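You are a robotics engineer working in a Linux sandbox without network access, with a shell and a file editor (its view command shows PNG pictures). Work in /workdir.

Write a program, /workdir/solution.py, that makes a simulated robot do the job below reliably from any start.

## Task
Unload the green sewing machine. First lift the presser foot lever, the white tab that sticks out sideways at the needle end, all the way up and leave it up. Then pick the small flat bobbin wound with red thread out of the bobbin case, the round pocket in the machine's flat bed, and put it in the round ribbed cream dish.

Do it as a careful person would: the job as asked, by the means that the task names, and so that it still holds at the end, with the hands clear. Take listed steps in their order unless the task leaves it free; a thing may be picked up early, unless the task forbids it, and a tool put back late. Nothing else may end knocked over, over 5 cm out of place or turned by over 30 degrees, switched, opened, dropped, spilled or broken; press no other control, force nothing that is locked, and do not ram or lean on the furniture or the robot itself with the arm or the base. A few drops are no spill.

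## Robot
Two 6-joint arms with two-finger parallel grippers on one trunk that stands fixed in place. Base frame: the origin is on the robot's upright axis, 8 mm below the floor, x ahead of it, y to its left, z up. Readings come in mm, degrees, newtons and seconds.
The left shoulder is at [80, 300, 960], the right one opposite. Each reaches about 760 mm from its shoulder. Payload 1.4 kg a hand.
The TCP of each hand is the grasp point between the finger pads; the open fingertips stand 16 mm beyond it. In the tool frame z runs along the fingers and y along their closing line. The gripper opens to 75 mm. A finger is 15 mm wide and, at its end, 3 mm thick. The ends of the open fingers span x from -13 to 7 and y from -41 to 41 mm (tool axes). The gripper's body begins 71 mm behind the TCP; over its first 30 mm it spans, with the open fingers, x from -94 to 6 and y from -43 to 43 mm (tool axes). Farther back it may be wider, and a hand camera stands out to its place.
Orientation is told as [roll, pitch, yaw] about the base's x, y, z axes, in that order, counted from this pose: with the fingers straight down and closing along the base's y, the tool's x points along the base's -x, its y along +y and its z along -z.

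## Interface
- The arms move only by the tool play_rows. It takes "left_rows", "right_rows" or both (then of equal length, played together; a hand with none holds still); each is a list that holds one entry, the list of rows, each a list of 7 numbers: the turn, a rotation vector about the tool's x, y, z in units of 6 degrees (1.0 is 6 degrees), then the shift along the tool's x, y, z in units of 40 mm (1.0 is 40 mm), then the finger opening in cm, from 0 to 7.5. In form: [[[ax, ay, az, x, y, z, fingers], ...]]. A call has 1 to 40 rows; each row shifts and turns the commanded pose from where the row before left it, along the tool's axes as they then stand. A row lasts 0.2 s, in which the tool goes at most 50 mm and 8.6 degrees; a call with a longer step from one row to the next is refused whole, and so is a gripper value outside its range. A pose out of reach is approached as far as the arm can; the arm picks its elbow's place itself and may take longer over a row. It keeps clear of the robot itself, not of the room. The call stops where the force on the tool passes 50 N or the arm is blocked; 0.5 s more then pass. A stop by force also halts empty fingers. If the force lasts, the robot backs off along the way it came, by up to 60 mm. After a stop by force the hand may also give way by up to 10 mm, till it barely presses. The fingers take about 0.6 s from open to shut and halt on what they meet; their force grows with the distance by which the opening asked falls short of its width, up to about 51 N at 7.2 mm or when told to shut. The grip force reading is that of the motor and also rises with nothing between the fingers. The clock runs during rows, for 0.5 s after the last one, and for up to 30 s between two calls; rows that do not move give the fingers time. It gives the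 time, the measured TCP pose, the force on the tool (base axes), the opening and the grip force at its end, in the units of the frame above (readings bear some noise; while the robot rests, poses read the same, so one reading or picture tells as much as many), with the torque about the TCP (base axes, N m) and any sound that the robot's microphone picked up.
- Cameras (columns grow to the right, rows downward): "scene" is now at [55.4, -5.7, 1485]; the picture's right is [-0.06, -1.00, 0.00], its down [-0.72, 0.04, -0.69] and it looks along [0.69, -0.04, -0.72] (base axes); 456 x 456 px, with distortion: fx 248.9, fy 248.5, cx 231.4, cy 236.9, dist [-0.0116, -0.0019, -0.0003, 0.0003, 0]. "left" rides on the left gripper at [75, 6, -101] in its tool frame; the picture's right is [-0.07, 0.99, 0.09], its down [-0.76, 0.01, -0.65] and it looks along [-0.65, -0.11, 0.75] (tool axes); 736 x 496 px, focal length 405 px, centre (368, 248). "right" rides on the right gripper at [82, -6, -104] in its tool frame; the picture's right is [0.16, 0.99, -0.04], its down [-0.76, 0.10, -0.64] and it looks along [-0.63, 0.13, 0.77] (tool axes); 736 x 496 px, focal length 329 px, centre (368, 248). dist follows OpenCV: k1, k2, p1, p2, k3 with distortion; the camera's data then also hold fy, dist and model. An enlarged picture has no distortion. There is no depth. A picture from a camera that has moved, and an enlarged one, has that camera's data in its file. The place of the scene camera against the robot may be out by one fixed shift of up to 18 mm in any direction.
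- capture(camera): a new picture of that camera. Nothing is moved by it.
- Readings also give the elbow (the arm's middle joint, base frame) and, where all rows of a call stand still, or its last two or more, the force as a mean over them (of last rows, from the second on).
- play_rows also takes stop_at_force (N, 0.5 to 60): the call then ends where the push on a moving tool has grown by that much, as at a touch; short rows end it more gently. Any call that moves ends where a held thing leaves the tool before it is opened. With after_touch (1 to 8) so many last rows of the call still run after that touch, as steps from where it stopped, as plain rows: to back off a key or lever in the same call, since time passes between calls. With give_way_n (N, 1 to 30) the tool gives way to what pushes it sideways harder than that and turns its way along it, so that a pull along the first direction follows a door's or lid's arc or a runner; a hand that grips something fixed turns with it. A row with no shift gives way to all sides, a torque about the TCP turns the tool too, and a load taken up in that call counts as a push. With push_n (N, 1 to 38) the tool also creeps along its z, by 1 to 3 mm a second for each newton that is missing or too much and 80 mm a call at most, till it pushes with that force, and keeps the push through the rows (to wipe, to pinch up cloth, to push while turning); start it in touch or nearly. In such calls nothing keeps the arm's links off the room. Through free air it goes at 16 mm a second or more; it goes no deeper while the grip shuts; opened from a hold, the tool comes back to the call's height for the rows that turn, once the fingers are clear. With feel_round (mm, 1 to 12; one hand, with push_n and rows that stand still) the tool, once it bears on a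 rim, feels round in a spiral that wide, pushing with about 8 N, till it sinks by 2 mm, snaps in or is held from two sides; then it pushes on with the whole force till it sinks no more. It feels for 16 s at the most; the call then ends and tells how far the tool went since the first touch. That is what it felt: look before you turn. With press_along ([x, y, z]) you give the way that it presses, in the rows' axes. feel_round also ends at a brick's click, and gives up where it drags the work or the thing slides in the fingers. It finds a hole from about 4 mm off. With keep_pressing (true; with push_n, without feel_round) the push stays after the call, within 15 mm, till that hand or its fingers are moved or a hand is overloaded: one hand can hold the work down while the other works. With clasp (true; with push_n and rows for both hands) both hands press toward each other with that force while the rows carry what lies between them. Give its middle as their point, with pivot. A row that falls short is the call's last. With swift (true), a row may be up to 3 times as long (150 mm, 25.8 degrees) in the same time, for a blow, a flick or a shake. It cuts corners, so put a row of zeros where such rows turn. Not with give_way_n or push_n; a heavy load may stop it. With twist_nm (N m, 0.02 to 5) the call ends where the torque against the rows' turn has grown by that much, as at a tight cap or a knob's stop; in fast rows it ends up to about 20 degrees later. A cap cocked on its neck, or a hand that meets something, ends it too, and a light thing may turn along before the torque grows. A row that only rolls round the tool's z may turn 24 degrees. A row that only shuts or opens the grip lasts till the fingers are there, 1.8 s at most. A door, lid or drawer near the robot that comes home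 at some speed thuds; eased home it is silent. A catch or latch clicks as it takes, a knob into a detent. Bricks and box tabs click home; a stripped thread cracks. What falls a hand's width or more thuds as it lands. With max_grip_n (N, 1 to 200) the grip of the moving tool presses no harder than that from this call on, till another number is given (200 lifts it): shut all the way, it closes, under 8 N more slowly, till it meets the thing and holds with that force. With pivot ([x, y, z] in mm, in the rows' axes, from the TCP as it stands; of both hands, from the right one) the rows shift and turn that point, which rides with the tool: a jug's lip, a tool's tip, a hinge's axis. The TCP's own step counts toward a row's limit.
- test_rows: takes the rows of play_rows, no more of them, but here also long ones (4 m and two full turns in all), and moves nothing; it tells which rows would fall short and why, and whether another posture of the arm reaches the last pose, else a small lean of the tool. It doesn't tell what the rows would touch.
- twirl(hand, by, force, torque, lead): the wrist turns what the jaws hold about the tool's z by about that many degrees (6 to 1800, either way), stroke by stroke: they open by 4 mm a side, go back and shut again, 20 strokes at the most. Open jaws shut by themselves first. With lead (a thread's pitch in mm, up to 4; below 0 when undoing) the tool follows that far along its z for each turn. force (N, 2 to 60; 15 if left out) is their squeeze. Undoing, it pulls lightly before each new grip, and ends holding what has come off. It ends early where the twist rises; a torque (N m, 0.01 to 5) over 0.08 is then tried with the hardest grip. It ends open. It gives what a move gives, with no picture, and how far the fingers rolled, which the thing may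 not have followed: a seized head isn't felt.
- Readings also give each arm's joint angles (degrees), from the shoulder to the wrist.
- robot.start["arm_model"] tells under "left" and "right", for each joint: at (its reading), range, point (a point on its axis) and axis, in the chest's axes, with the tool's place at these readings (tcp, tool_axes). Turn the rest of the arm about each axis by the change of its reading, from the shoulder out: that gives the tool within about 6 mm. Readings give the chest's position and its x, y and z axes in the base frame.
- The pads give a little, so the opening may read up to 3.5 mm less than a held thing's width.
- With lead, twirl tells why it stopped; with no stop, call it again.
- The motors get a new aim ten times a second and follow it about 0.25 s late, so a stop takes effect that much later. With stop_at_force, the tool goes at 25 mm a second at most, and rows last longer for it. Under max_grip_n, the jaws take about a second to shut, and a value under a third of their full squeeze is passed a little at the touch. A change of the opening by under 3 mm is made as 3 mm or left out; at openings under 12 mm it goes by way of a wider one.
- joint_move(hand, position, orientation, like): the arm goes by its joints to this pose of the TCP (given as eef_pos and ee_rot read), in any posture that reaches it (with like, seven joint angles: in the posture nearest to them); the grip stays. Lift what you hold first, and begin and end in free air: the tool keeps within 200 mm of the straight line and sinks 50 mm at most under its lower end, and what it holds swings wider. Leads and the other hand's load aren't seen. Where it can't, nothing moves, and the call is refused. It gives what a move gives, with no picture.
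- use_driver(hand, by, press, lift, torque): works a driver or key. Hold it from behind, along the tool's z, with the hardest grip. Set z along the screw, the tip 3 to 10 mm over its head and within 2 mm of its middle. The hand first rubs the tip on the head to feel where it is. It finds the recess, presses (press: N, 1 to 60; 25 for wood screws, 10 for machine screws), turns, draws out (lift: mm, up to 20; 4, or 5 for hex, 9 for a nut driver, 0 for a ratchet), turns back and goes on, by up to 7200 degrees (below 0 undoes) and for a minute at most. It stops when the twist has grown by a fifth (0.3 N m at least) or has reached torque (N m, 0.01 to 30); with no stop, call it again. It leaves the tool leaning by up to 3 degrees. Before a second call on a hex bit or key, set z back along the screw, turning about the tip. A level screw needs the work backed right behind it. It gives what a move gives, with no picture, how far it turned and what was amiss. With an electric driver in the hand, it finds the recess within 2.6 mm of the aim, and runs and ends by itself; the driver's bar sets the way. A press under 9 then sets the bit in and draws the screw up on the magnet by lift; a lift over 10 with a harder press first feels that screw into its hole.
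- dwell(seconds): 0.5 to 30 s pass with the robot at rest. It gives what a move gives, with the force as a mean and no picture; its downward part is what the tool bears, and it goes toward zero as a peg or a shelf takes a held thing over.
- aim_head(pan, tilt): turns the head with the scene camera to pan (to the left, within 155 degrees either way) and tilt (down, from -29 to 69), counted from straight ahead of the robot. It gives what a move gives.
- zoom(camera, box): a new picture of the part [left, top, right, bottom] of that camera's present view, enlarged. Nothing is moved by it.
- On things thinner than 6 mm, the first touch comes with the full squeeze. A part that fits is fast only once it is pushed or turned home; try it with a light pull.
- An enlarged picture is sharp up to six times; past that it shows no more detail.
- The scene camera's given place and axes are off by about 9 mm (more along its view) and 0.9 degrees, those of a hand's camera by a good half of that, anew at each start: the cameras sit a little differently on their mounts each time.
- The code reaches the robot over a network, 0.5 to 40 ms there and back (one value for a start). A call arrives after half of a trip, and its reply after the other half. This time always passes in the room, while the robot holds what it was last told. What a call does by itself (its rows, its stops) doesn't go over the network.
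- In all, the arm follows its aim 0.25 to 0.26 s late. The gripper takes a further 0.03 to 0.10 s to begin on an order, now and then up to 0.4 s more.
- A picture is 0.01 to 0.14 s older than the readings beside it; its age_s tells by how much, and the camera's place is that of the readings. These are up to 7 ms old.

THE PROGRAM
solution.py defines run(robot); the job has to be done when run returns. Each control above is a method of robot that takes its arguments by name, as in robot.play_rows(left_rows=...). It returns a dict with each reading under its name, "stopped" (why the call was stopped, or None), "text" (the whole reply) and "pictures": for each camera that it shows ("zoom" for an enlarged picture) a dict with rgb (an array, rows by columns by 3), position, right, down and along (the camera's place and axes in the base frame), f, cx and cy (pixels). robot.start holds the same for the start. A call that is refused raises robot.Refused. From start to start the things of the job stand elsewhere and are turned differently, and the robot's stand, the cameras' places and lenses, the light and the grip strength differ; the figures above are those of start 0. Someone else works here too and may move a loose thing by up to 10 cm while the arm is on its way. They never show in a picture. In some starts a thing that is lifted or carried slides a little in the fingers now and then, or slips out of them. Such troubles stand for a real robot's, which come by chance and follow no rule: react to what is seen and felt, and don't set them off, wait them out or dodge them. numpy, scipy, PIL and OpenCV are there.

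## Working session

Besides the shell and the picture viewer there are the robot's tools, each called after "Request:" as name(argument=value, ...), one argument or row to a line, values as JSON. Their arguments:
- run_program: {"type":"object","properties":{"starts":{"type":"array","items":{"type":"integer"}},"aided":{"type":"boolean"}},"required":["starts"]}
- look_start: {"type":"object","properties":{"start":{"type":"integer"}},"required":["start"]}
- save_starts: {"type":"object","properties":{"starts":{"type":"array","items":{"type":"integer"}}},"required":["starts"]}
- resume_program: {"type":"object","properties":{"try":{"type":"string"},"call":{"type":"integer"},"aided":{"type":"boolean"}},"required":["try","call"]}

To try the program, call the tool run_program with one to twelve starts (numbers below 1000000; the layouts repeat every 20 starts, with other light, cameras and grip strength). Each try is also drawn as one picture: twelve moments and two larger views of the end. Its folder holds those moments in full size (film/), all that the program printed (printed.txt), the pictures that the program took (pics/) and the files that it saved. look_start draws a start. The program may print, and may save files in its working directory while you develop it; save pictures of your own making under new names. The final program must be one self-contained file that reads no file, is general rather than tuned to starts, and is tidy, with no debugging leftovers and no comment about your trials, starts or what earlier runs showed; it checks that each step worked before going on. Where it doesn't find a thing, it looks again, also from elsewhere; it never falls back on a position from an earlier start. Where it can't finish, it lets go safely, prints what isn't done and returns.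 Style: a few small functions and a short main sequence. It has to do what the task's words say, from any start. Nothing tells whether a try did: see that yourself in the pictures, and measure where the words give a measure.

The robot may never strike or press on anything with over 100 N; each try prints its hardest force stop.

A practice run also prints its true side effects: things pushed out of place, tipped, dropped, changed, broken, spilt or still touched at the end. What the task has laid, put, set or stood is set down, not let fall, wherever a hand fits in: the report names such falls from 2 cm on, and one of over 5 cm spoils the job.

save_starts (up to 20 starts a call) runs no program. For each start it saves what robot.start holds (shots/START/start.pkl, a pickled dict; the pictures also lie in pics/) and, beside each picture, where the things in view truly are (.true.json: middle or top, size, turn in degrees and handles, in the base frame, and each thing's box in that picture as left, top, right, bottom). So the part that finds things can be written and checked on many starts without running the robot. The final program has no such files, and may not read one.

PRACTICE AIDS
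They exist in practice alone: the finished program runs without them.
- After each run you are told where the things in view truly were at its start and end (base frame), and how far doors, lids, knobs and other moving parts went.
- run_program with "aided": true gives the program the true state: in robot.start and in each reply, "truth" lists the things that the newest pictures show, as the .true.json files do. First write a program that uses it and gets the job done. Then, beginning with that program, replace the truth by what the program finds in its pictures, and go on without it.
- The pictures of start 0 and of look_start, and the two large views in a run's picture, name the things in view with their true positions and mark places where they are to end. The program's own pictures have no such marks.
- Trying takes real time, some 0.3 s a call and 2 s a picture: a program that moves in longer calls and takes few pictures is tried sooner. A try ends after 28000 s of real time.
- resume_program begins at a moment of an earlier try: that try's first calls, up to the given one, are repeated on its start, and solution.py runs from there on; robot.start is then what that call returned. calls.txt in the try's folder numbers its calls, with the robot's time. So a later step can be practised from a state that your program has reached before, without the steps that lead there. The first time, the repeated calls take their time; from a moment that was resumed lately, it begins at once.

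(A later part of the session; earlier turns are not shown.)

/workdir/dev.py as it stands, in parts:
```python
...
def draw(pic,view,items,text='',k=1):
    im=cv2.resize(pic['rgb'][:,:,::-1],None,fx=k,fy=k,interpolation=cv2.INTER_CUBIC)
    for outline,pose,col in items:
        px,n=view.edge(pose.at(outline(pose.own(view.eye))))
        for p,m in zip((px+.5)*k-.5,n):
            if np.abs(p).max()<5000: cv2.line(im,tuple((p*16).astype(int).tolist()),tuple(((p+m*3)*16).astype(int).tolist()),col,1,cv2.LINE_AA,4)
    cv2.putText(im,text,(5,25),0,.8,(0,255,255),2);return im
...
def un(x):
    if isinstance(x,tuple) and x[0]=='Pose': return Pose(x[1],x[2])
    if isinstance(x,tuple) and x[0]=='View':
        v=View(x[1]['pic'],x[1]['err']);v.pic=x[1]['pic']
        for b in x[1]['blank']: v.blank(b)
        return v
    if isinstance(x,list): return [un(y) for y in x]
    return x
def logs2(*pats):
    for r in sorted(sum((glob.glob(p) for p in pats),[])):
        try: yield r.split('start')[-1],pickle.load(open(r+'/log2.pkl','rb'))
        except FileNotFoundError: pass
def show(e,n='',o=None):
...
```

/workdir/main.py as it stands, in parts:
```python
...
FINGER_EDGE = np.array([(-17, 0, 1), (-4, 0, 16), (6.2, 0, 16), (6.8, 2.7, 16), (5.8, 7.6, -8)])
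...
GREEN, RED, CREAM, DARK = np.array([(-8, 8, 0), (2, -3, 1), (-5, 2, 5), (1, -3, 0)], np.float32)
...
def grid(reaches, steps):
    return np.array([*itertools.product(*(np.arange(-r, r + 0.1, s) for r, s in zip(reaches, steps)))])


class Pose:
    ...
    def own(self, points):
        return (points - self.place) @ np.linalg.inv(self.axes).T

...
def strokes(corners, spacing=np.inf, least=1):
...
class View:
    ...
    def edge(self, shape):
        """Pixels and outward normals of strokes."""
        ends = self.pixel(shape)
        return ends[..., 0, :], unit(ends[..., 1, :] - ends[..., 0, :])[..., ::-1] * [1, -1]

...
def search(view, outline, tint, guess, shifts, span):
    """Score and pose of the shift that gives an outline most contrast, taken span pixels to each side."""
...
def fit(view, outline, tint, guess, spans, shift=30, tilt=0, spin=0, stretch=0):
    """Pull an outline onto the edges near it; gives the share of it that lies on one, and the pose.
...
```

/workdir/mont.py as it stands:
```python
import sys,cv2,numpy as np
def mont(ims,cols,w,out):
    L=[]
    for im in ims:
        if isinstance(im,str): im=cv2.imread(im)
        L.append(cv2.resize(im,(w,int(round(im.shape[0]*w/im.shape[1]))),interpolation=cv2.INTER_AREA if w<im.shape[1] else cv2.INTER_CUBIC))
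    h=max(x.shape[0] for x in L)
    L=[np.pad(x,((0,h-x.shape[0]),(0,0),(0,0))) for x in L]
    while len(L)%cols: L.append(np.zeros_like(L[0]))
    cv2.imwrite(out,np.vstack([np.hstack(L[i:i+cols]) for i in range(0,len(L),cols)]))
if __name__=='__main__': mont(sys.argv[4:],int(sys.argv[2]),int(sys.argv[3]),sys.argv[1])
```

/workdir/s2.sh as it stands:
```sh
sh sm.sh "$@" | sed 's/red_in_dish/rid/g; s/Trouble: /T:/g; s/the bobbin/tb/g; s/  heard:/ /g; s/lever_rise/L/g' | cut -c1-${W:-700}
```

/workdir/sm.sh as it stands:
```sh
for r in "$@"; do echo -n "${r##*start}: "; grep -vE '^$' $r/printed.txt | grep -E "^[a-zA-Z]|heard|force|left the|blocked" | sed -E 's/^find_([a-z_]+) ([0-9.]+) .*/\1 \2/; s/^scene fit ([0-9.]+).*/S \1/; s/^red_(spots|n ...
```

Request:
run_program(
  starts=[140,141,142,143,146,148,153,154,155,159],
)

```text
start 140: the program ran to its end; ended at 110 s after 77 calls; force stops 0; side effects: none; picture: runs/020_start140/film.png
truly, at the start (base frame, mm): presser foot lever middle [781.0, -22.0, 888.0], slid to 13.2 (shut 0.0, open 13.0); wound bobbin middle [671.0, -158.0, 848.0], turned 92.0 degrees; ramekin middle [530.0, -101.0, 811.0], turned 142.0 degrees; empty bobbin middle [549.0, -473.0, 794.0], turned -88.0 degrees; sewing machine switch middle [636.0, -314.0, 806.0], slid to -0.0 (shut 0.0, open 22.0); full bobbin middle [551.0, -523.0, 794.0], turned -88.0 degrees; thread spool middle [630.0, -504.0, 810.0], turned -88.0 degrees; stiff leather strap middle [660.0, 144.0, 789.0], turned -63.0 degrees; stitch length dial middle [733.0, -305.0, 913.0], turned to 0.0 degrees (shut 0.0, open 120.0); thread spool middle [632.0, -549.0, 810.0], turned -88.0 degrees; sewing run key middle [737.0, -135.0, 1008.0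], slid to -0.0 (shut 0.0, open 3.0); sewing machine middle [772.0, -164.0, 924.0], turned -88.0 degrees; hand wheel middle [800.0, -365.0, 993.0], turned to -0.0 degrees (shut 0.0, open 360.0)
truly, at the end (base frame, mm): presser foot lever middle [781.0, -22.0, 901.0], slid to 0.0 (shut 0.0, open 13.0); wound bobbin middle [526.0, -101.0, 802.0], turned 103.0 degrees; ramekin middle [530.0, -101.0, 811.0], turned 142.0 degrees; empty bobbin middle [549.0, -473.0, 794.0], turned -88.0 degrees; sewing machine switch middle [636.0, -314.0, 806.0], slid to -0.0 (shut 0.0, open 22.0); full bobbin middle [551.0, -523.0, 794.0], turned -88.0 degrees; thread spool middle [628.0, -459.0, 810.0], turned -88.0 degrees; thread spool middle [630.0, -504.0, 810.0], turned -88.0 degrees; stiff leather strap middle [660.0, 144.0, 789.0], turned -63.0 degrees; stitch length dial middle [733.0, -305.0, 913.0], turned to 0.0 degrees (shut 0.0, open 120.0); thread spool middle [632.0, -549.0, 810.0], turned -88.0 degrees; sewing run key middle [737.0, -135.0, 1008.0], slid to -0.0 (shut 0.0, open 3.0); sewing machine middle [772.0, -164.0, 924.0], turned -88.0 degrees; hand wheel middle [800.0, -365.0, 993.0], turned to -0.0 degrees (shut 0.0, open 360.0)
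truly, parts that move: presser foot lever slides from 0 (shut) to 13 (open) mm: 13.2 at the start, -0 to 13.2 on the way, 0 at the end; sewing machine switch slides from 0 (shut) to 22 (open) mm: -0 at the start, -0 to -0 on the way, -0 at the end; stitch length dial turns from 0 (shut) to 120 (open) degrees: 0 at the start, 0 to 0 on the way, 0 at the end; sewing run key slides from 0 (shut) to 3 (open) mm: -0 at the start, -0 to -0 on the way, -0 at the end; hand wheel turns from 0 (shut) to 360 (open) degrees: -0 at the start, -0 to -0 on the way, -0 at the end; bobbin winder switch slides from 0 (shut) to 22 (open) mm: 0 at the start, 0 to 0 on the way, 0 at the end; needle bar slides from 0 (shut) to 19 (open) mm: -0 at the start, -0 to -0 on the way, -0 at the end; desk fan speed dial turns from 0 (shut) to 120 (open) degrees: 0 at the start, 0 to 0 on the way, 0 at the end

start 141: the program ran to its end; ended at 101 s after 67 calls; force stops 0; side effects: none; picture: runs/020_start141/film.png
truly, at the start (base frame, mm): presser foot lever middle [467.0, 459.0, 874.0], slid to 13.2 (shut 0.0, open 13.0); wound bobbin middle [583.0, 330.0, 834.0], turned 173.0 degrees; ramekin middle [505.0, 205.0, 797.0], turned -121.0 degrees; stiff leather strap middle [259.0, 371.0, 775.0], turned -38.0 degrees; sewing machine middle [605.0, 428.0, 910.0], turned -7.0 degrees; potted money plant middle [286.0, 626.0, 899.0], turned -7.0 degrees; sewing machine switch middle [732.0, 270.0, 792.0], slid to -0.0 (shut 0.0, open 22.0); hand wheel middle [808.0, 424.0, 979.0], turned to -0.0 degrees (shut 0.0, open 360.0)
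truly, at the end (base frame, mm): presser foot lever middle [470.0, 463.0, 887.0], slid to 0.0 (shut 0.0, open 13.0); wound bobbin middle [504.0, 206.0, 788.0], turned 165.0 degrees; ramekin middle [505.0, 205.0, 797.0], turned -121.0 degrees; stiff leather strap middle [259.0, 371.0, 775.0], turned -38.0 degrees; potted money plant middle [286.0, 626.0, 899.0], turned -7.0 degrees; sewing run key middle [573.0, 400.0, 994.0], slid to -0.0 (shut 0.0, open 3.0); sewing machine middle [607.0, 430.0, 910.0], turned -8.0 degrees; book middle [-31.0, 669.0, 761.0], turned -8.0 degrees; book middle [-33.0, 669.0, 724.0], turned -7.0 degrees
truly, parts that move: presser foot lever slides from 0 (shut) to 13 (open) mm: 13.2 at the start, -0 to 13.2 on the way, 0 at the end; sewing machine switch slides from 0 (shut) to 22 (open) mm: -0 at the start, -0 to -0 on the way, -0 at the end; hand wheel turns from 0 (shut) to 360 (open) degrees: -0 at the start, -0 to -0 on the way, -0 at the end; needle bar slides from 0 (shut) to 19 (open) mm: -0 at the start, -0 to -0 on the way, -0 at the end; stitch length dial turns from 0 (shut) to 120 (open) degrees: 0 at the start, 0 to 0 on the way, 0 at the end; bobbin winder switch slides from 0 (shut) to 22 (open) mm: 0 at the start, 0 to 0 on the way, 0 at the end; sewing run key slides from 0 (shut) to 3 (open) mm: -0 at the start, -0 to -0 on the way, -0 at the end; desk fan speed dial turns from 0 (shut) to 120 (open) degrees: 0 at the start, 0 to 0 on the way, 0 at the end

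start 142: the program ran to its end; ended at 131 s after 85 calls; force stops 0; side effects: none; picture: runs/020_start142/film.png
truly, at the start (base frame, mm): presser foot lever middle [456.0, 456.0, 873.0], slid to 13.2 (shut 0.0, open 13.0); wound bobbin middle [580.0, 334.0, 833.0], turned 177.0 degrees; ramekin middle [516.0, 189.0, 797.0], turned 12.0 degrees; stiff leather strap middle [289.0, 371.0, 775.0], turned -50.0 degrees; sewing machine middle [596.0, 433.0, 909.0], turned -3.0 degrees; potted money plant middle [266.0, 612.0, 898.0], turned -3.0 degrees; sewing machine switch middle [732.0, 283.0, 791.0], slid to -0.0 (shut 0.0, open 22.0); hand wheel middle [799.0, 441.0, 978.0], turned to -0.0 degrees (shut 0.0, open 360.0)
truly, at the end (base frame, mm): presser foot lever middle [456.0, 456.0, 886.0], slid to 0.0 (shut 0.0, open 13.0); wound bobbin middle [516.0, 189.0, 787.0], turned 167.0 degrees; ramekin middle [516.0, 189.0, 797.0], turned 12.0 degrees; stiff leather strap middle [289.0, 371.0, 775.0], turned -50.0 degrees; potted money plant middle [266.0, 612.0, 898.0], turned -3.0 degrees; sewing run key middle [564.0, 401.0, 993.0], slid to -0.0 (shut 0.0, open 3.0); sewing machine middle [596.0, 433.0, 909.0], turned -3.0 degrees; book middle [-54.0, 636.0, 754.0], turned -5.0 degrees; book middle [-55.0, 636.0, 720.0], turned -3.0 degrees; book middle [-54.0, 636.0, 694.0], turned -5.0 degrees
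truly, parts that move: presser foot lever slides from 0 (shut) to 13 (open) mm: 13.2 at the start, 0 to 13.2 on the way, 0 at the end; sewing machine switch slides from 0 (shut) to 22 (open) mm: -0 at the start, -0 to -0 on the way, -0 at the end; hand wheel turns from 0 (shut) to 360 (open) degrees: -0 at the start, -0 to -0 on the way, -0 at the end; needle bar slides from 0 (shut) to 19 (open) mm: -0 at the start, -0 to -0 on the way, -0 at the end; stitch length dial turns from 0 (shut) to 120 (open) degrees: 0 at the start, 0 to 0 on the way, 0 at the end; bobbin winder switch slides from 0 (shut) to 22 (open) mm: 0 at the start, 0 to 0 on the way, 0 at the end; sewing run key slides from 0 (shut) to 3 (open) mm: -0 at the start, -0 to -0 on the way, -0 at the end; left craft sideboard door turns from 0 (shut) to 100 (open) degrees: 18.2 at the start, 18.2 to 18.2 on the way, 18.2 at the end

start 143: the program ran to its end; ended at 81 s after 62 calls; force stops 0; side effects: none; picture: runs/020_start143/film.png
truly, at the start (base frame, mm): presser foot lever middle [779.0, 2.0, 888.0], slid to 13.2 (shut 0.0, open 13.0); ramekin middle [526.0, -46.0, 810.0], turned -4.0 degrees; empty bobbin middle [516.0, -431.0, 793.0], turned -92.0 degrees; sewing machine switch middle [614.0, -279.0, 805.0], slid to -0.0 (shut 0.0, open 22.0); full bobbin middle [514.0, -481.0, 793.0], turned -92.0 degrees; thread spool middle [594.0, -468.0, 810.0], turned -92.0 degrees; thread spool middle [593.0, -513.0, 810.0], turned -92.0 degrees; stitch length dial middle [712.0, -277.0, 912.0], turned to 0.0 degrees (shut 0.0, open 120.0); stiff leather strap middle [681.0, 179.0, 789.0], turned -146.0 degrees; hand wheel middle [774.0, -341.0, 992.0], turned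 to -0.0 degrees (shut 0.0, open 360.0); sewing machine middle [760.0, -139.0, 923.0], turned -92.0 degrees; sewing run key middle [727.0, -107.0, 1007.0], slid to -0.0 (shut 0.0, open 3.0); top craft sideboard drawer middle [618.0, -594.0, 655.0], slid to 0.0 (shut 0.0, open 359.0); craft paint pot middle [587.0, -204.0, 498.0], turned -138.0 degrees
truly, at the end (base frame, mm): presser foot lever middle [781.0, 1.0, 901.0], slid to 0.0 (shut 0.0, open 13.0); wound bobbin middle [525.0, -43.0, 801.0], turned 106.0 degrees; ramekin middle [529.0, -44.0, 810.0], turned -4.0 degrees; empty bobbin middle [516.0, -431.0, 793.0], turned -92.0 degrees; sewing machine switch middle [615.0, -278.0, 805.0], slid to -0.0 (shut 0.0, open 22.0); full bobbin middle [514.0, -481.0, 793.0], turned -92.0 degrees; thread spool middle [596.0, -424.0, 810.0], turned -92.0 degrees; thread spool middle [594.0, -468.0, 810.0], turned -92.0 degrees; thread spool middle [593.0, -513.0, 810.0], turned -92.0 degrees; stitch length dial middle [712.0, -277.0, 912.0], turned to 0.0 degrees (shut 0.0, open 120.0); stiff leather strap middle [681.0, 179.0, 789.0], turned -146.0 degrees; hand wheel middle [774.0, -342.0, 992.0], turned to -0.0 degrees (shut 0.0, open 360.0); sewing machine middle [761.0, -139.0, 923.0], turned -92.0 degrees; sewing run key middle [729.0, -108.0, 1007.0], slid to -0.0 (shut 0.0, open 3.0); top craft sideboard drawer middle [618.0, -594.0, 655.0], slid to 0.0 (shut 0.0, open 359.0); craft paint pot middle [587.0, -204.0, 498.0], turned -138.0 degrees
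truly, parts that move: presser foot lever slides from 0 (shut) to 13 (open) mm: 13.2 at the start, 0 to 13.2 on the way, 0 at the end; sewing machine switch slides from 0 (shut) to 22 (open) mm: -0 at the start, -0 to -0 on the way, -0 at the end; stitch length dial turns from 0 (shut) to 120 (open) degrees: 0 at the start, 0 to 0 on the way, 0 at the end; hand wheel turns from 0 (shut) to 360 (open) degrees: -0 at the start, -0 to -0 on the way, -0 at the end; sewing run key slides from 0 (shut) to 3 (open) mm: -0 at the start, -0 to -0 on the way, -0 at the end; top craft sideboard drawer slides from 0 (shut) to 359 (open) mm: 0 at the start, 0 to 0 on the way, 0 at the end; bobbin winder switch slides from 0 (shut) to 22 (open) mm: 0 at the start, 0 to 0 on the way, 0 at the end; needle bar slides from 0 (shut) to 19 (open) mm: -0 at the start, -0 to -0 on the way, -0 at the end

start 146: the program ran to its end; ended at 101 s after 70 calls; force stops 0; side effects: none; picture: runs/020_start146/film.png
truly, at the start (base frame, mm): presser foot lever middle [561.0, 475.0, 889.0], slid to 13.2 (shut 0.0, open 13.0); wound bobbin middle [681.0, 348.0, 849.0], turned 175.0 degrees; ramekin middle [464.0, 224.0, 812.0], turned -153.0 degrees; stiff leather strap middle [391.0, 370.0, 791.0], turned 2.0 degrees; needle bar middle [596.0, 452.0, 903.0], slid to -0.0 (shut 0.0, open 19.0); potted money plant middle [413.0, 629.0, 914.0], turned 10.0 degrees; sewing run key middle [667.0, 416.0, 1009.0], slid to -0.0 (shut 0.0, open 3.0); sewing machine middle [700.0, 447.0, 925.0], turned -5.0 degrees; stitch length dial middle [835.0, 390.0, 914.0], turned to 0.0 degrees (shut 0.0, open 120.0)
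truly, at the end (base frame, mm): presser foot lever middle [561.0, 475.0, 902.0], slid to 0.0 (shut 0.0, open 13.0); wound bobbin middle [460.0, 225.0, 803.0], turned 143.0 degrees; ramekin middle [464.0, 223.0, 812.0], turned -153.0 degrees; stiff leather strap middle [391.0, 370.0, 791.0], turned 2.0 degrees; potted money plant middle [413.0, 629.0, 914.0], turned 10.0 degrees; book middle [58.0, 673.0, 777.0], turned -7.0 degrees; book middle [57.0, 673.0, 740.0], turned -5.0 degrees; book middle [58.0, 673.0, 712.0], turned -7.0 degrees; book middle [56.0, 673.0, 684.0], turned -5.0 degrees; sewing run key middle [667.0, 417.0, 1009.0], slid to -0.0 (shut 0.0, open 3.0)
truly, parts that move: presser foot lever slides from 0 (shut) to 13 (open) mm: 13.2 at the start, -0 to 13.2 on the way, 0 at the end; needle bar slides from 0 (shut) to 19 (open) mm: -0 at the start, -0 to -0 on the way, -0 at the end; sewing run key slides from 0 (shut) to 3 (open) mm: -0 at the start, -0 to -0 on the way, -0 at the end; stitch length dial turns from 0 (shut) to 120 (open) degrees: 0 at the start, 0 to 0 on the way, 0 at the end; sewing machine switch slides from 0 (shut) to 22 (open) mm: -0 at the start, -0 to -0 on the way, -0 at the end; hand wheel turns from 0 (shut) to 360 (open) degrees: -0 at the start, -0 to -0 on the way, -0 at the end; left craft sideboard door turns from 0 (shut) to 100 (open) degrees: 15.3 at the start, 15.3 to 15.3 on the way, 15.3 at the end

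start 148: the program ran to its end; ended at 78 s after 56 calls; force stops 0; side effects: none; picture: runs/020_start148/film.png
truly, at the start (base frame, mm): presser foot lever middle [693.0, 30.0, 875.0], slid to 13.2 (shut 0.0, open 13.0); wound bobbin middle [692.0, -144.0, 835.0], turned 131.0 degrees; ramekin middle [468.0, -103.0, 799.0], turned 167.0 degrees; stiff leather strap middle [481.0, 87.0, 776.0], turned -56.0 degrees; book middle [464.0, 521.0, 763.0], turned -50.0 degrees; book middle [463.0, 521.0, 727.0], turned -49.0 degrees; book middle [464.0, 520.0, 699.0], turned -50.0 degrees; potted money plant middle [652.0, 289.0, 900.0], turned -44.0 degrees; book middle [463.0, 522.0, 671.0], turned -49.0 degrees; sewing run key middle [729.0, -85.0, 995.0], slid to -0.0 (shut 0.0, open 3.0); stitch length dial middle [833.0, -220.0, 900.0], turned to 0.0 degrees (shut 0.0, open 120.0); sewing machine middle [774.0, -86.0, 911.0], turned -49.0 degrees
truly, at the end (base frame, mm): presser foot lever middle [693.0, 30.0, 888.0], slid to 0.0 (shut 0.0, open 13.0); wound bobbin middle [468.0, -105.0, 789.0], turned 138.0 degrees; ramekin middle [468.0, -103.0, 799.0], turned 167.0 degrees; stiff leather strap middle [481.0, 87.0, 776.0], turned -56.0 degrees; book middle [464.0, 521.0, 763.0], turned -50.0 degrees; book middle [463.0, 521.0, 727.0], turned -49.0 degrees; book middle [464.0, 520.0, 699.0], turned -50.0 degrees; potted money plant middle [652.0, 289.0, 900.0], turned -44.0 degrees; book middle [463.0, 522.0, 671.0], turned -49.0 degrees; sewing run key middle [729.0, -85.0, 995.0], slid to -0.0 (shut 0.0, open 3.0); stitch length dial middle [833.0, -220.0, 900.0], turned to 0.0 degrees (shut 0.0, open 120.0); sewing machine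 middle [774.0, -86.0, 911.0], turned -49.0 degrees
truly, parts that move: presser foot lever slides from 0 (shut) to 13 (open) mm: 13.2 at the start, 0 to 13.2 on the way, 0 at the end; sewing run key slides from 0 (shut) to 3 (open) mm: -0 at the start, -0 to -0 on the way, -0 at the end; stitch length dial turns from 0 (shut) to 120 (open) degrees: 0 at the start, 0 to 0 on the way, 0 at the end; sewing machine switch slides from 0 (shut) to 22 (open) mm: -0 at the start, -0 to -0 on the way, -0 at the end; needle bar slides from 0 (shut) to 19 (open) mm: -0 at the start, -0 to -0 on the way, -0 at the end; hand wheel turns from 0 (shut) to 360 (open) degrees: -0 at the start, -0 to -0 on the way, -0 at the end; bobbin winder switch slides from 0 (shut) to 22 (open) mm: 0 at the start, 0 to 0 on the way, 0 at the end; left craft sideboard door turns from 0 (shut) to 100 (open) degrees: 0 at the start, 0 to 0 on the way, 0 at the end

start 153: the program ran to its end; ended at 95 s after 65 calls; force stops 0; side effects: none; picture: runs/020_start153/film.png
truly, at the start (base frame, mm): presser foot lever middle [444.0, 479.0, 876.0], slid to 13.2 (shut 0.0, open 13.0); wound bobbin middle [574.0, 363.0, 836.0], turned 179.0 degrees; ramekin middle [351.0, 208.0, 799.0], turned 116.0 degrees; needle bar middle [481.0, 459.0, 890.0], slid to -0.0 (shut 0.0, open 19.0); stiff leather strap middle [244.0, 346.0, 778.0], turned -50.0 degrees; sewing machine middle [585.0, 463.0, 912.0], turned -1.0 degrees; potted money plant middle [196.0, 646.0, 902.0], turned 56.0 degrees; hand wheel middle [787.0, 480.0, 981.0], turned to -0.0 degrees (shut 0.0, open 360.0)
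truly, at the end (base frame, mm): presser foot lever middle [445.0, 480.0, 890.0], slid to 0.0 (shut 0.0, open 13.0); wound bobbin middle [347.0, 208.0, 790.0], turned 161.0 degrees; ramekin middle [351.0, 208.0, 799.0], turned 116.0 degrees; stiff leather strap middle [244.0, 346.0, 778.0], turned -50.0 degrees; potted money plant middle [196.0, 646.0, 902.0], turned 56.0 degrees; sewing run key middle [555.0, 430.0, 996.0], slid to -0.0 (shut 0.0, open 3.0); sewing machine middle [585.0, 463.0, 912.0], turned -1.0 degrees; book middle [-73.0, 635.0, 762.0], turned -2.0 degrees; book middle [-75.0, 635.0, 726.0], turned 0.0 degrees
truly, parts that move: presser foot lever slides from 0 (shut) to 13 (open) mm: 13.2 at the start, 0 to 13.2 on the way, 0 at the end; needle bar slides from 0 (shut) to 19 (open) mm: -0 at the start, -0 to -0 on the way, -0 at the end; hand wheel turns from 0 (shut) to 360 (open) degrees: -0 at the start, -0 to -0 on the way, -0 at the end; sewing machine switch slides from 0 (shut) to 22 (open) mm: -0 at the start, -0 to -0 on the way, -0 at the end; bobbin winder switch slides from 0 (shut) to 22 (open) mm: 0 at the start, 0 to 0 on the way, 0 at the end; sewing run key slides from 0 (shut) to 3 (open) mm: -0 at the start, -0 to -0 on the way, -0 at the end; stitch length dial turns from 0 (shut) to 120 (open) degrees: 0 at the start, 0 to 0 on the way, 0 at the end; left craft sideboard door turns from 0 (shut) to 100 (open) degrees: 0 at the start, 0 to 0 on the way, 0 at the end

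start 154: the program ran to its end; ended at 89 s after 69 calls; force stops 0; side effects: none; picture: runs/020_start154/film.png
truly, at the start (base frame, mm): presser foot lever middle [704.0, 103.0, 874.0], slid to 13.2 (shut 0.0, open 13.0); wound bobbin middle [705.0, -71.0, 834.0], turned 132.0 degrees; ramekin middle [532.0, -62.0, 799.0], turned 127.0 degrees; stiff leather strap middle [519.0, 190.0, 775.0], turned -99.0 degrees; potted money plant middle [694.0, 329.0, 899.0], turned -73.0 degrees; book middle [470.0, 591.0, 764.0], turned -50.0 degrees; book middle [470.0, 592.0, 727.0], turned -48.0 degrees; book middle [470.0, 591.0, 698.0], turned -50.0 degrees; book middle [469.0, 592.0, 669.0], turned -48.0 degrees; sewing machine switch middle [778.0, -214.0, 792.0], slid to -0.0 (shut 0.0, open 22.0); needle bar middle [714.0, 62.0, 888.0], slid to -0.0 (shut 0.0, open 19.0); book middle [355.0, 676.0, 1045.0], turned -48.0 degrees; empty bobbin middle [811.0, -392.0, 780.0], turned -48.0 degrees
truly, at the end (base frame, mm): presser foot lever middle [705.0, 103.0, 887.0], slid to 0.0 (shut 0.0, open 13.0); wound bobbin middle [526.0, -66.0, 789.0], turned 131.0 degrees; ramekin middle [532.0, -62.0, 799.0], turned 127.0 degrees; stiff leather strap middle [519.0, 190.0, 775.0], turned -99.0 degrees; potted money plant middle [694.0, 329.0, 899.0], turned -73.0 degrees; book middle [470.0, 591.0, 764.0], turned -50.0 degrees; book middle [470.0, 592.0, 727.0], turned -48.0 degrees; book middle [470.0, 591.0, 698.0], turned -50.0 degrees; book middle [469.0, 592.0, 669.0], turned -48.0 degrees; needle bar middle [715.0, 62.0, 888.0], slid to -0.0 (shut 0.0, open 19.0); book middle [355.0, 676.0, 1045.0], turned -48.0 degrees; empty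 bobbin middle [811.0, -392.0, 780.0], turned -48.0 degrees
truly, parts that move: presser foot lever slides from 0 (shut) to 13 (open) mm: 13.2 at the start, -0 to 13.2 on the way, 0 at the end; sewing machine switch slides from 0 (shut) to 22 (open) mm: -0 at the start, -0 to -0 on the way, -0 at the end; needle bar slides from 0 (shut) to 19 (open) mm: -0 at the start, -0 to -0 on the way, -0 at the end; sewing run key slides from 0 (shut) to 3 (open) mm: -0 at the start, -0 to -0 on the way, -0 at the end; stitch length dial turns from 0 (shut) to 120 (open) degrees: 0 at the start, 0 to 0 on the way, 0 at the end; hand wheel turns from 0 (shut) to 360 (open) degrees: -0 at the start, -0 to -0 on the way, -0 at the end; bobbin winder switch slides from 0 (shut) to 22 (open) mm: 0 at the start, 0 to 0 on the way, 0 at the end; left craft sideboard door turns from 0 (shut) to 100 (open) degrees: 0 at the start, 0 to 0 on the way, 0 at the end

start 155: the program ran to its end; ended at 83 s after 64 calls; force stops 0; side effects: none; picture: runs/020_start155/film.png
truly, at the start (base frame, mm): presser foot lever middle [786.0, 39.0, 887.0], slid to 13.2 (shut 0.0, open 13.0); ramekin middle [516.0, 108.0, 810.0], turned 163.0 degrees; full bobbin middle [568.0, -467.0, 792.0], turned -86.0 degrees; sewing machine switch middle [648.0, -256.0, 804.0], slid to -0.0 (shut 0.0, open 22.0); thread spool middle [644.0, -402.0, 809.0], turned -86.0 degrees; stiff leather strap middle [679.0, 204.0, 788.0], turned -81.0 degrees; stitch length dial middle [745.0, -245.0, 911.0], turned to 0.0 degrees (shut 0.0, open 120.0); hand wheel middle [813.0, -303.0, 991.0], turned to -0.0 degrees (shut 0.0, open 360.0); sewing machine middle [780.0, -103.0, 922.0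], turned -86.0 degrees; sewing run key middle [745.0, -75.0, 1006.0], slid to -0.0 (shut 0.0, open 3.0)
truly, at the end (base frame, mm): presser foot lever middle [786.0, 39.0, 900.0], slid to 0.0 (shut 0.0, open 13.0); wound bobbin middle [509.0, 106.0, 801.0], turned 117.0 degrees; ramekin middle [513.0, 108.0, 810.0], turned 163.0 degrees; empty bobbin middle [565.0, -417.0, 792.0], turned -86.0 degrees; full bobbin middle [568.0, -467.0, 792.0], turned -86.0 degrees; sewing machine switch middle [648.0, -256.0, 804.0], slid to -0.0 (shut 0.0, open 22.0); thread spool middle [647.0, -447.0, 809.0], turned -86.0 degrees; stiff leather strap middle [679.0, 204.0, 788.0], turned -81.0 degrees; thread spool middle [650.0, -492.0, 809.0], turned -86.0 degrees; stitch length dial middle [745.0, -245.0, 911.0], turned to 0.0 degrees (shut 0.0, open 120.0); hand wheel middle [813.0, -303.0, 991.0], turned to -0.0 degrees (shut 0.0, open 360.0); sewing machine middle [780.0, -103.0, 922.0], turned -86.0 degrees; sewing run key middle [745.0, -75.0, 1006.0], slid to -0.0 (shut 0.0, open 3.0)
truly, parts that move: presser foot lever slides from 0 (shut) to 13 (open) mm: 13.2 at the start, 0 to 13.2 on the way, 0 at the end; sewing machine switch slides from 0 (shut) to 22 (open) mm: -0 at the start, -0 to -0 on the way, -0 at the end; stitch length dial turns from 0 (shut) to 120 (open) degrees: 0 at the start, 0 to 0 on the way, 0 at the end; hand wheel turns from 0 (shut) to 360 (open) degrees: -0 at the start, -0 to -0 on the way, -0 at the end; sewing run key slides from 0 (shut) to 3 (open) mm: -0 at the start, -0 to -0 on the way, -0 at the end; bobbin winder switch slides from 0 (shut) to 22 (open) mm: 0 at the start, 0 to 0 on the way, 0 at the end; needle bar slides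 from 0 (shut) to 19 (open) mm: -0 at the start, -0 to -0 on the way, -0 at the end; left craft sideboard door turns from 0 (shut) to 100 (open) degrees: 0 at the start, 0 to 0 on the way, 0 at the end

start 159: the program ran to its end; ended at 89 s after 66 calls; force stops 0; side effects: none; picture: runs/020_start159/film.png
truly, at the start (base frame, mm): presser foot lever middle [783.0, 30.0, 884.0], slid to 13.2 (shut 0.0, open 13.0); wound bobbin middle [682.0, -112.0, 844.0], turned 96.0 degrees; ramekin middle [517.0, 8.0, 807.0], turned -67.0 degrees; sewing machine switch middle [657.0, -270.0, 802.0], slid to -0.0 (shut 0.0, open 22.0); stiff leather strap middle [624.0, 164.0, 785.0], turned -47.0 degrees; thread spool middle [659.0, -416.0, 806.0], turned -84.0 degrees; stitch length dial middle [753.0, -255.0, 909.0], turned to 0.0 degrees (shut 0.0, open 120.0); thread spool middle [517.0, -352.0, 482.0], turned -74.0 degrees; sewing run key middle [746.0, -85.0, 1004.0], slid to -0.0 (shut 0.0, open 3.0); sewing machine middle [783.0, -111.0, 920.0], turned -84.0 degrees; hand wheel middle [824.0, -310.0, 989.0], turned to -0.0 degrees (shut 0.0, open 360.0); thread spool middle [548.0, -402.0, 482.0], turned -116.0 degrees
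truly, at the end (base frame, mm): presser foot lever middle [787.0, 30.0, 897.0], slid to 0.0 (shut 0.0, open 13.0); wound bobbin middle [512.0, 5.0, 798.0], turned 111.0 degrees; ramekin middle [517.0, 8.0, 807.0], turned -67.0 degrees; empty bobbin middle [580.0, -434.0, 790.0], turned -84.0 degrees; sewing machine switch middle [658.0, -269.0, 802.0], slid to -0.0 (shut 0.0, open 22.0); stiff leather strap middle [624.0, 164.0, 785.0], turned -47.0 degrees; full bobbin middle [585.0, -484.0, 790.0], turned -84.0 degrees; thread spool middle [663.0, -460.0, 806.0], turned -84.0 degrees; thread spool middle [668.0, -505.0, 806.0], turned -84.0 degrees; stitch length dial middle [754.0, -255.0, 909.0], turned to 0.0 degrees (shut 0.0, open 120.0); thread spool middle [517.0, -352.0, 482.0], turned -74.0 degrees; sewing run key middle [749.0, -85.0, 1004.0], slid to -0.0 (shut 0.0, open 3.0); sewing machine middle [785.0, -112.0, 920.0], turned -85.0 degrees; hand wheel middle [824.0, -311.0, 989.0], turned to -0.0 degrees (shut 0.0, open 360.0); thread spool middle [548.0, -402.0, 482.0], turned -116.0 degrees
truly, parts that move: presser foot lever slides from 0 (shut) to 13 (open) mm: 13.2 at the start, -0 to 13.2 on the way, 0 at the end; sewing machine switch slides from 0 (shut) to 22 (open) mm: -0 at the start, -0 to -0 on the way, -0 at the end; stitch length dial turns from 0 (shut) to 120 (open) degrees: 0 at the start, 0 to 0 on the way, 0 at the end; sewing run key slides from 0 (shut) to 3 (open) mm: -0 at the start, -0 to -0 on the way, -0 at the end; hand wheel turns from 0 (shut) to 360 (open) degrees: -0 at the start, -0 to -0 on the way, -0 at the end; bobbin winder switch slides from 0 (shut) to 22 (open) mm: 0 at the start, 0 to 0 on the way, 0 at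 the end; needle bar slides from 0 (shut) to 19 (open) mm: -0 at the start, -0 to -0 on the way, -0 at the end; left craft sideboard door turns from 0 (shut) to 100 (open) degrees: 0 at the start, 0 to 0 on the way, 0 at the end
```

```bash
cd /workdir && W=420 sh s2.sh runs/020_*; grep -l "hardest press" runs/019_*/printed.txt runs/020_*/printed.txt; grep -v '^$' runs/020_start142/printed.txt | grep -v 'red_near' | sed -n '28,75p' | cut -c1-125
```

```text
140: S.91 f.42 T:the fingertips were not found S.91 f.48 m.76 m.86 #27 w36.7 click m.59 L 11.5 S.91 f.9 m.89 b.75 b.85 b.86 b.86 d.9 d.89 d.82 rid 1.0 
141: S.59 S.75 f.91 m.93 m.88 #22 w37.3 click m.9 L 12.0 S.75 m.73 b.75 b.71 b.8 d.75 d.76 d.68 rid 1.0 
142: S.56 S.73 f.68 m.89 m.86 #21 w33.7 click m.91 L 11.5 S.76 f.84 m.78 b.64 b.61 b.71 d.67 d.45 T:the dish was not found S.76 d.68 d.44 T:the dish was not found S.74 d.68 d.54 d.78 rid 1.0 
143: S.92 f.78 m.89 m.86 #18 w38.1 click m.89 L 12.0 S.92 f.98 m.78 b.82 b.85 b.84 b.85 d.87 d.87 d.76 rid 1.0 
146: S.65 S.83 f.46 m.8 m.94 #21 w33.3 click m.95 L 11.5 S.85 f.72 m.8 b.76 b.85 b.86 d.7 d.78 d.66 rid 1.0 
148: S.9 f.87 m.93 m.91 #16 w33.7 click m.95 L 11.5 S.93 m.84 b.82 b.86 b.85 d.9 d.91 d.68 rid 1.0 
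153: S.46 S.67 f.64 m.92 m.87 #20 w33.9 click m.89 L 12.0 S.69 f.92 m.86 b.53 b.68 b.79 d.79 d.78 d.77 rid.0 
154: S.94 f.88 m.99 m.87 #18 w33.8 click m.9 L 12.0 S.89 f.73 m.89 b.88 b.84 b.7 b.85 d.85 d.81 d.81 rid 1.0 
155: S.91 f.95 m.79 m.8 #16 w34.4 click m.95 L 12.0 S.9 f.91 m.87 b.84 b.85 b.86 b.86 d.71 d.82 d.9 rid 1.0 
159: S.9 f.8 m.77 m.86 #21 w36.8 click m.83 L 12.0 S.88 f.95 m.78 b.87 b.86 b.86 d.7 d.78 d.83 rid 1.0 
  #36 51.1 l travel/pick_bobbin [566.2,307.5,917.4] e [-0.9,0.9,-2.5] w 39.8 
find_fingers 0.84 [0.8,0.3,-1.0] up [19.4,-1.6] yaw 174.6 
find_machine_near 0.78 [579.8,335.7,832.6] up [1.4,-1.4] yaw 85.3 
find_bobbin 0.64 [579.4,335.6,831.9] up [-19.3,-3.2] yaw -93.4 
  #42 57.1 l line/reach [575.8,336.0,866.4] e [-1.3,0.5,-0.5] w 39.8 
find_bobbin 0.61 [578.8,336.3,832.0] up [1.3,-1.2] yaw 85.3 
  #45 60.0 l line/reach [576.0,336.8,856.3] e [-0.5,0.6,-0.6] w 39.8 
  #46 61.8 l line/straddle_bobbin [575.1,337.1,849.2] e [-1.4,0.9,4.3] w 39.8 
find_bobbin 0.71 [580.2,335.4,830.7] up [1.4,-1.2] yaw 85.3 
  #49 63.0 l fingers/pick_bobbin [575.1,335.1,849.1] e [-1.4,-1.1,4.2] w 19.6 
  #50 64.8 l line/rise [575.2,335.7,877.4] e [-1.3,-0.5,-2.5] w 19.6 
  #51 69.4 l travel/carry_to_dish [490.4,195.2,903.3] e [-0.6,1.3,-0.6] w 19.6 
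find_dish 0.67 [520.6,190.9,765.5] up [0.7,-0.0] yaw 86.0 [88.0,46.5]
  #53 72.8 l line/reach [510.8,192.3,858.2] e [1.0,-1.2,0.3] w 19.6 
  #54 73.7 l reach/carry_to_dish [510.8,192.5,858.3] e [1.0,-1.0,0.4] w 19.6 
find_dish 0.45 [516.6,191.7,775.0] up [0.4,0.6] yaw 86.0 [88.0,46.5]
Trouble: the dish was not found
  #56 79.8 l send_home/survey [243.8,366.5,896.9] e [-0.2,-0.5,-1.3] w 19.6 
find_machine 0.79 [596.8,431.1,773.0] up [-0.0,-0.0] yaw 86.4 
scene fit 0.76 [597.4,432.1,771.7]
  #62 87.6 l travel/carry_to_dish [488.6,194.0,903.9] e [-2.2,-0.1,-0.1] w 19.6 
find_dish 0.68 [519.0,188.8,765.2] up [0.7,-0.0] yaw 86.0 [87.6,47.0]
  #64 90.8 l line/reach [505.3,192.0,856.6] e [-2.9,0.6,-1.0] w 19.6 
  #65 91.8 l reach/carry_to_dish [509.7,191.2,857.9] e [1.5,-0.2,0.3] w 19.6 
find_dish 0.44 [515.9,191.6,774.5] up [0.8,0.4] yaw 86.0 [87.6,47.0]
Trouble: the dish was not found
  #67 97.7 l send_home/survey [242.1,366.3,898.3] e [-1.9,-0.7,0.1] w 19.6 
find_machine 0.8 [597.7,431.2,772.2] up [-0.0,-0.0] yaw 86.4 
scene fit 0.74 [597.2,432.2,771.9]
  #73 105.4 l travel/carry_to_dish [488.4,194.2,904.2] e [-2.4,0.1,0.1] w 19.6 
find_dish 0.68 [519.5,188.8,765.3] up [0.8,-0.1] yaw 86.0 [87.8,46.7]
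  #75 108.8 l line/reach [507.4,191.6,858.0] e [-1.3,0.1,0.3] w 19.6 
find_dish 0.54 [515.8,190.8,772.2] up [2.0,0.7] yaw 86.0 [87.8,46.7]
  #77 110.7 l line/set_down [510.8,192.2,857.7] e [-2.6,0.8,-0.4] w 19.6 
  #78 112.4 l line/reach [511.6,191.4,818.7] e [-1.8,-0.0,0.6] w 19.6 
  #79 113.3 l reach/set_down [513.4,191.3,817.9] e [0.0,-0.1,-0.2] w 19.6 
  #80 115.0 l line/set_down [511.9,191.7,804.1] e [-1.5,0.3,1.0] w 19.6 
  #81 116.2 l fingers/set_down [511.8,191.6,803.8] e [-1.6,0.2,0.7] w 29.5 
  #82 118.7 l line/rise [511.0,192.0,869.8] e [-2.4,0.6,-3.3] w 29.5 
  #83 124.8 l travel/move_bobbin [504.7,189.5,890.2] e [-2.8,-0.4,-1.8] w 29.5 
find_dish 0.78 [516.0,185.5,766.9] up [1.8,-0.0] yaw 86.0 [87.8,46.7]
red_in_dish 1.0
  #85 131.0 l send_home/withdraw [244.9,367.2,896.0] e [0.9,0.2,-2.2] w 29.5 
```

```bash
cd /workdir && cat > t34.py <<'E'
exec(open('dev.py').read())
ims=[]
def get(p,nm,ks):
    for s,L in logs2(p):
        E=[e for e in L if e['name']==nm and (nm!='find_dish' or 'tilt' in e['k'])]
        for k in ks:
            e=E[k]
            if nm=='find_fingers':
                a=un(e['a']);o=un(e['o']);edge=FINGER_EDGE+[0,a[2]/2,0];shape=np.concatenate([strokes(edge,least=15),strokes(edge[::-1]*[1,-1,1],least=15)])
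                ims.append(draw(a[0].pic,a[0],[(lambda eye:shape,o[1],(255,0,255))],f'{s} {o[0]:.2f}'))
            else: ims.append(show(e,s))
get('runs/020_start140','find_fingers',[0]);get('runs/020_start146','find_fingers',[0]);get('runs/019_start136','find_fingers',[0]);get('runs/020_start142','find_dish',[0,1,5])
mont(ims,3,640,'v/a.png')
E
python t34.py
```

```text
(no output)
```

View /workdir/v/a.png

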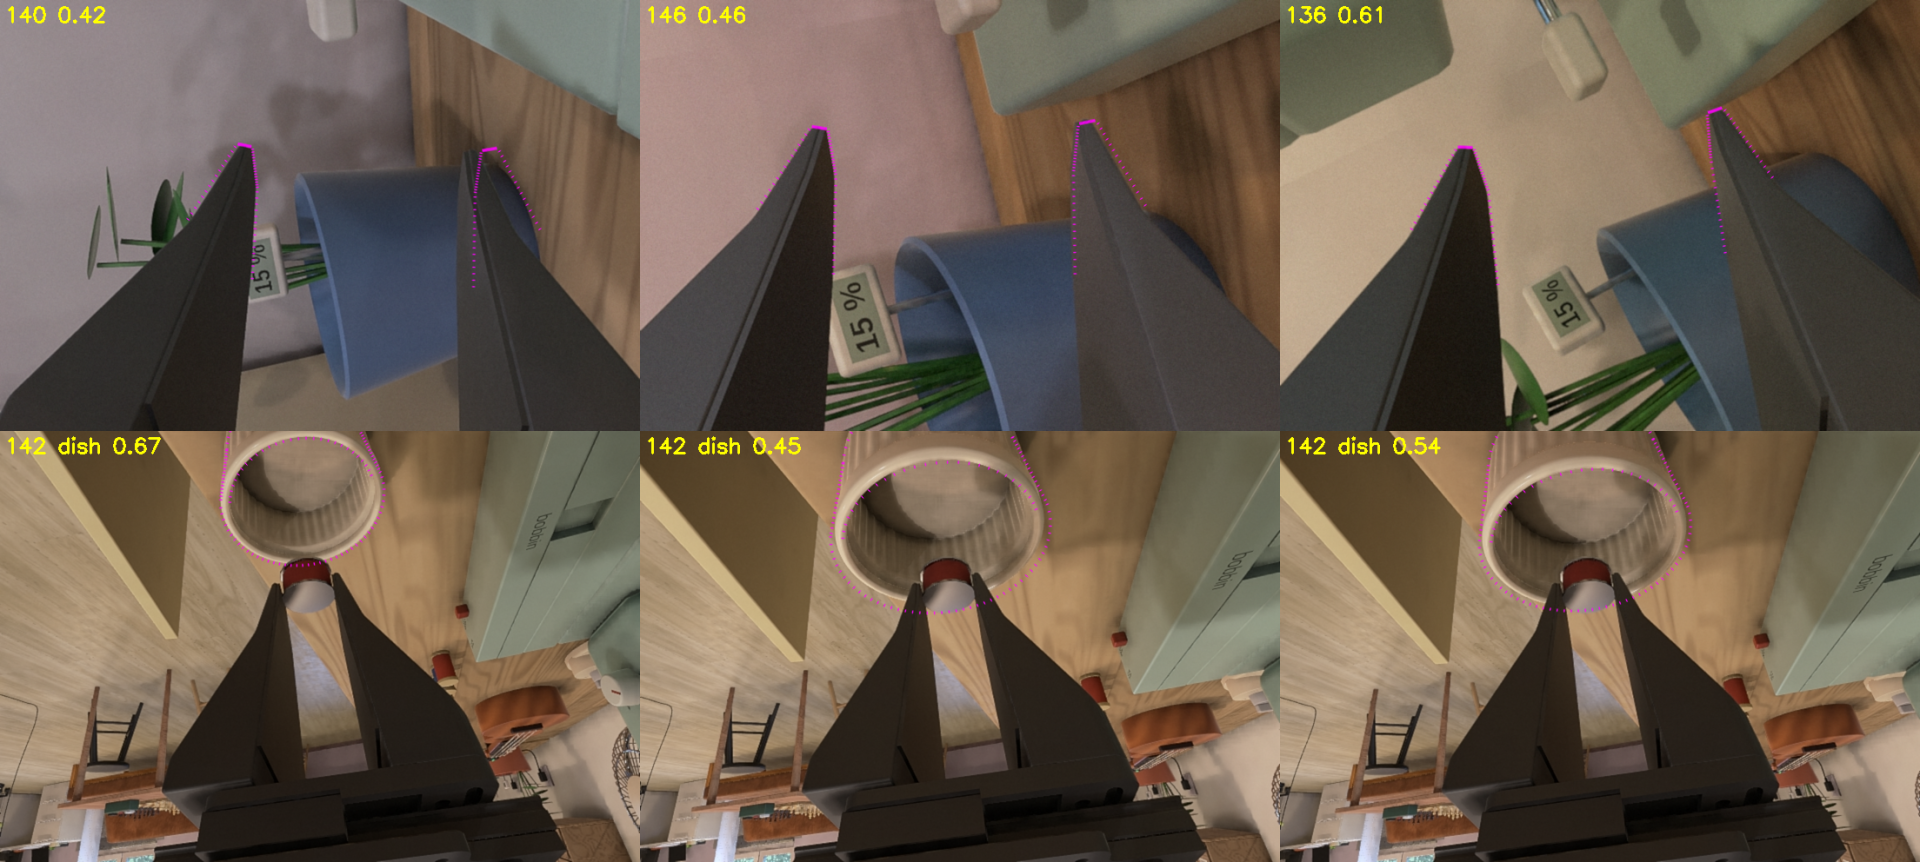

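```bash
cd /workdir && cat > t35.py <<'E'
exec(open('dev.py').read())
def ff(view,tool,width,t1,t2):
    edge = FINGER_EDGE + [0, width / 2, 0]
    shape = np.concatenate([strokes(edge, least=15), strokes(edge[::-1] * [1, -1, 1], least=15)])
    _, start = search(view, lambda eye: shape, t1, tool, grid((14, 14, 24), (1, 1, 4)) @ view.axes, view.f / 200)
    return fit(view, lambda eye: shape, t2, start, view.f / np.array([120, 140, 200, 280, 350]), 10, 0.3, 0.3)
for s,L in logs2('runs/01[34589]_*','runs/020_*'):
    E=[e for e in L if e['name']=='find_fingers']
    if not E or min(e['o'][0] for e in E)>.72: continue
    for e in E:
        a=un(e['a']);o=f'{s:>4}';err=a[1].axes.T@(np.zeros(3)+e['a'][0][1]['err'])
        for t1,t2 in((DARK,DARK),(None,None)):
            sc,P=ff(*a,t1,t2);o+=f' | {sc:.2f} {str(err-a[1].own(P.place)):18}'
        print(o,a[1].own(a[0].eye).round())
E
python t35.py
```

```text
  46 | 0.67 [ 2.6  1.4 -1.9]   | 0.93 [ 2.7  1.4 -2.2]   [  84.   13. -104.]
  46 | 0.82 [ 1.9  1.4 -1.9]   | 0.82 [ 2.   1.4 -2.1]   [  87.   15. -106.]
  56 | 0.62 [ 3.6  3.3 -1.6]   | 0.82 [ 2.5  2.9 -0.1]   [  80.    8. -100.]
  56 | 0.98 [2.6 2.7 0.2]      | 0.94 [2.6 2.7 0.2]      [  83.   12. -101.]
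  60 | 0.50 [-3.4  1.6  1.6]   | 0.88 [-2.6  2.1  0.3]   [  84.   14. -100.]
  60 | 0.98 [-3.9  1.3  1. ]   | 0.99 [-3.9  1.4  0.9]   [  81.   -4. -106.]
  67 | 0.70 [-5.5 -1.2 -0.1]   | 0.87 [-5.7 -1.2 -0.1]   [  80.   -5. -102.]
  67 | 0.87 [-6.1 -1.9 -0.5]   | 0.87 [-6.1 -1.9 -0.4]   [  74.   -6. -101.]
  45 | 0.70 [-5.7 -0.8  3.1]   | 0.93 [-5.9 -0.8  3.6]   [  85.   -8. -106.]
  45 | 0.69 [-5.9 -1.3  4.1]   | 0.76 [-5.9 -1.3  4.1]   [  79.   -9. -103.]
  48 | 0.77 [ 6.1 -3.1 -6.6]   | 0.80 [ 5.9 -3.1 -6.8]   [  87.   -3. -104.]
  48 | 0.70 [ 6.4 -3.3 -7.9]   | 0.78 [ 6.3 -3.2 -7.7]   [  93.   -7. -110.]
  48 | 0.78 [ 6.8 -3.4 -7.9]   | 0.90 [ 6.7 -3.4 -7.6]   [  93.   -6. -110.]
  56 | 0.61 [ 5.5  4.2 -4.7]   | 0.90 [2.6 2.9 0.1]      [  80.    8. -100.]
  56 | 0.92 [ 2.8  2.9 -0.1]   | 0.94 [ 2.8  3.  -0.1]   [  85.   12. -104.]
  56 | 0.98 [ 1.4 -1.1 -3.1]   | 0.94 [ 1.5 -1.1 -3.2]   [  86.   -5. -103.]
  77 | 0.42 [-9.7 -2.4 17.8]   | 0.92 [-0.3  0.4  2.3]   [  86.   -2. -102.]
  77 | 0.77 [-0.4  0.4  2.6]   | 0.93 [-0.3  0.4  2.5]   [  86.   -2. -102.]
  77 | 0.88 [-0.8  0.4  2.4]   | 0.91 [-0.8  0.4  2.3]   [ 86.  -1. -99.]
 100 | 0.95 [ 7.9  1.1 -5.4]   | 0.93 [ 7.9  1.1 -5.4]   [  82.   -2. -100.]
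 100 | 0.68 [-8.2 -4.5  9.5]   | 0.95 [-8.1 -4.5  9.1]   [  86.    7. -101.]
 103 | 0.52 [-1.9 -3.5  7. ]   | 0.91 [-0.5 -2.9  4.7]   [  86.   11. -104.]
 103 | 0.93 [-1.3 -2.6  1.8]   | 0.97 [-1.4 -2.6  1.8]   [  80.   -4. -104.]
 110 | 0.57 [ 2.4  0.  -4.5]   | 0.94 [ 3.5  0.5 -6.1]   [  79.    9. -104.]
 110 | 0.57 [ 3.   0.1 -5.3]   | 0.88 [ 3.5  0.3 -6.1]   [  81.    9. -108.]
 110 | 0.90 [ 3.3  0.7 -5.9]   | 0.96 [ 3.3  0.7 -5.9]   [  81.    9. -108.]
  45 | 0.71 [-5.3 -0.7  2.9]   | 0.88 [-5.4 -0.7  3.4]   [  84.   -8. -106.]
  45 | 0.71 [-5.9 -1.4  3.6]   | 0.74 [-6.  -1.4  3.9]   [  80.   -9. -103.]
  45 | 0.91 [-5.7 -1.4  3.9]   | 0.93 [-5.7 -1.4  4. ]   [  79.   -9. -103.]
 110 | 0.60 [ 2.1 -0.3 -3.9]   | 0.98 [ 3.4  0.3 -6. ]   [  79.    9. -104.]
 110 | 0.97 [ 3.4  0.6 -5.9]   | 0.96 [ 3.4  0.6 -5.9]   [  81.    9. -107.]
 112 | 0.75 [-5.1 -1.8  5.1]   | 0.93 [-5.1 -1.8  5.2]   [  86.    4. -103.]
 112 | 0.58 [-5.7 -2.   6.9]   | 0.96 [-4.6 -1.7  5.3]   [ 81.   3. -98.]
 112 | 0.85 [-5.1 -1.6  5.7]   | 0.93 [-5.1 -1.6  5.7]   [ 81.   3. -98.]
 117 | 0.52 [10.1  1.5 -2.6]   | 0.94 [3.4 0.1 6.6]      [  84.   -6. -103.]
 117 | 0.90 [3.9 0.1 7.6]      | 0.88 [3.9 0.1 7.6]      [  94.   -4. -106.]
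 130 | 0.67 [-5.4  0.3  1.7]   | 0.92 [-5.5  0.3  1.8]   [  83.    3. -104.]
 130 | 0.92 [-5.5  0.6  1.7]   | 0.97 [-5.5  0.6  1.7]   [  78.    4. -102.]
 136 | 0.61 [-3.7  0.4  1.4]   | 0.95 [-3.6  0.4  1.3]   [  78.   12. -104.]
 136 | 0.97 [-3.2  0.3  1. ]   | 0.91 [-3.2  0.3  1. ]   [  74.   13. -103.]
 137 | 0.63 [ 8.8  6.8 -2.9]   | 0.95 [ 8.9  6.9 -3.4]   [  78.   -4. -102.]
 137 | 0.92 [ 8.7  7.  -2.8]   | 0.98 [ 8.7  7.  -2.8]   [  86.    3. -105.]
 140 | 0.42 [ 2.5 -7.2 -1.2]   | 0.91 [  9.5  -4.8 -11.7] [ 78.  11. -98.]
 140 | 0.47 [ 2.2 -7.9  0.1]   | 0.93 [  9.4  -5.1 -11.9] [ 78.  12. -98.]
 140 | 0.90 [-3.2 -3.8  3.6]   | 0.88 [-3.2 -3.8  3.6]   [  81.  -12. -105.]
 142 | 0.68 [-8.8 -2.   5.7]   | 0.94 [-9.  -2.2  6.5]   [  84.    9. -106.]
 142 | 0.84 [-9.7 -2.4  6.7]   | 0.87 [-9.6 -2.4  6.7]   [  75.    7. -100.]
 146 | 0.46 [-7.9  1.9  7.4]   | 0.96 [-6.7  2.4  5.1]   [  82.    4. -103.]
 146 | 0.72 [-6.7  2.9  5.5]   | 0.78 [-6.6  2.9  5.2]   [ 74.   6. -96.]
 153 | 0.64 [ 2.8  1.2 -1.7]   | 0.91 [ 2.6  1.1 -1.1]   [  85.    3. -100.]
 153 | 0.92 [ 3.2  1.2 -2. ]   | 0.85 [ 3.2  1.2 -1.9]   [  87.    4. -102.]
```

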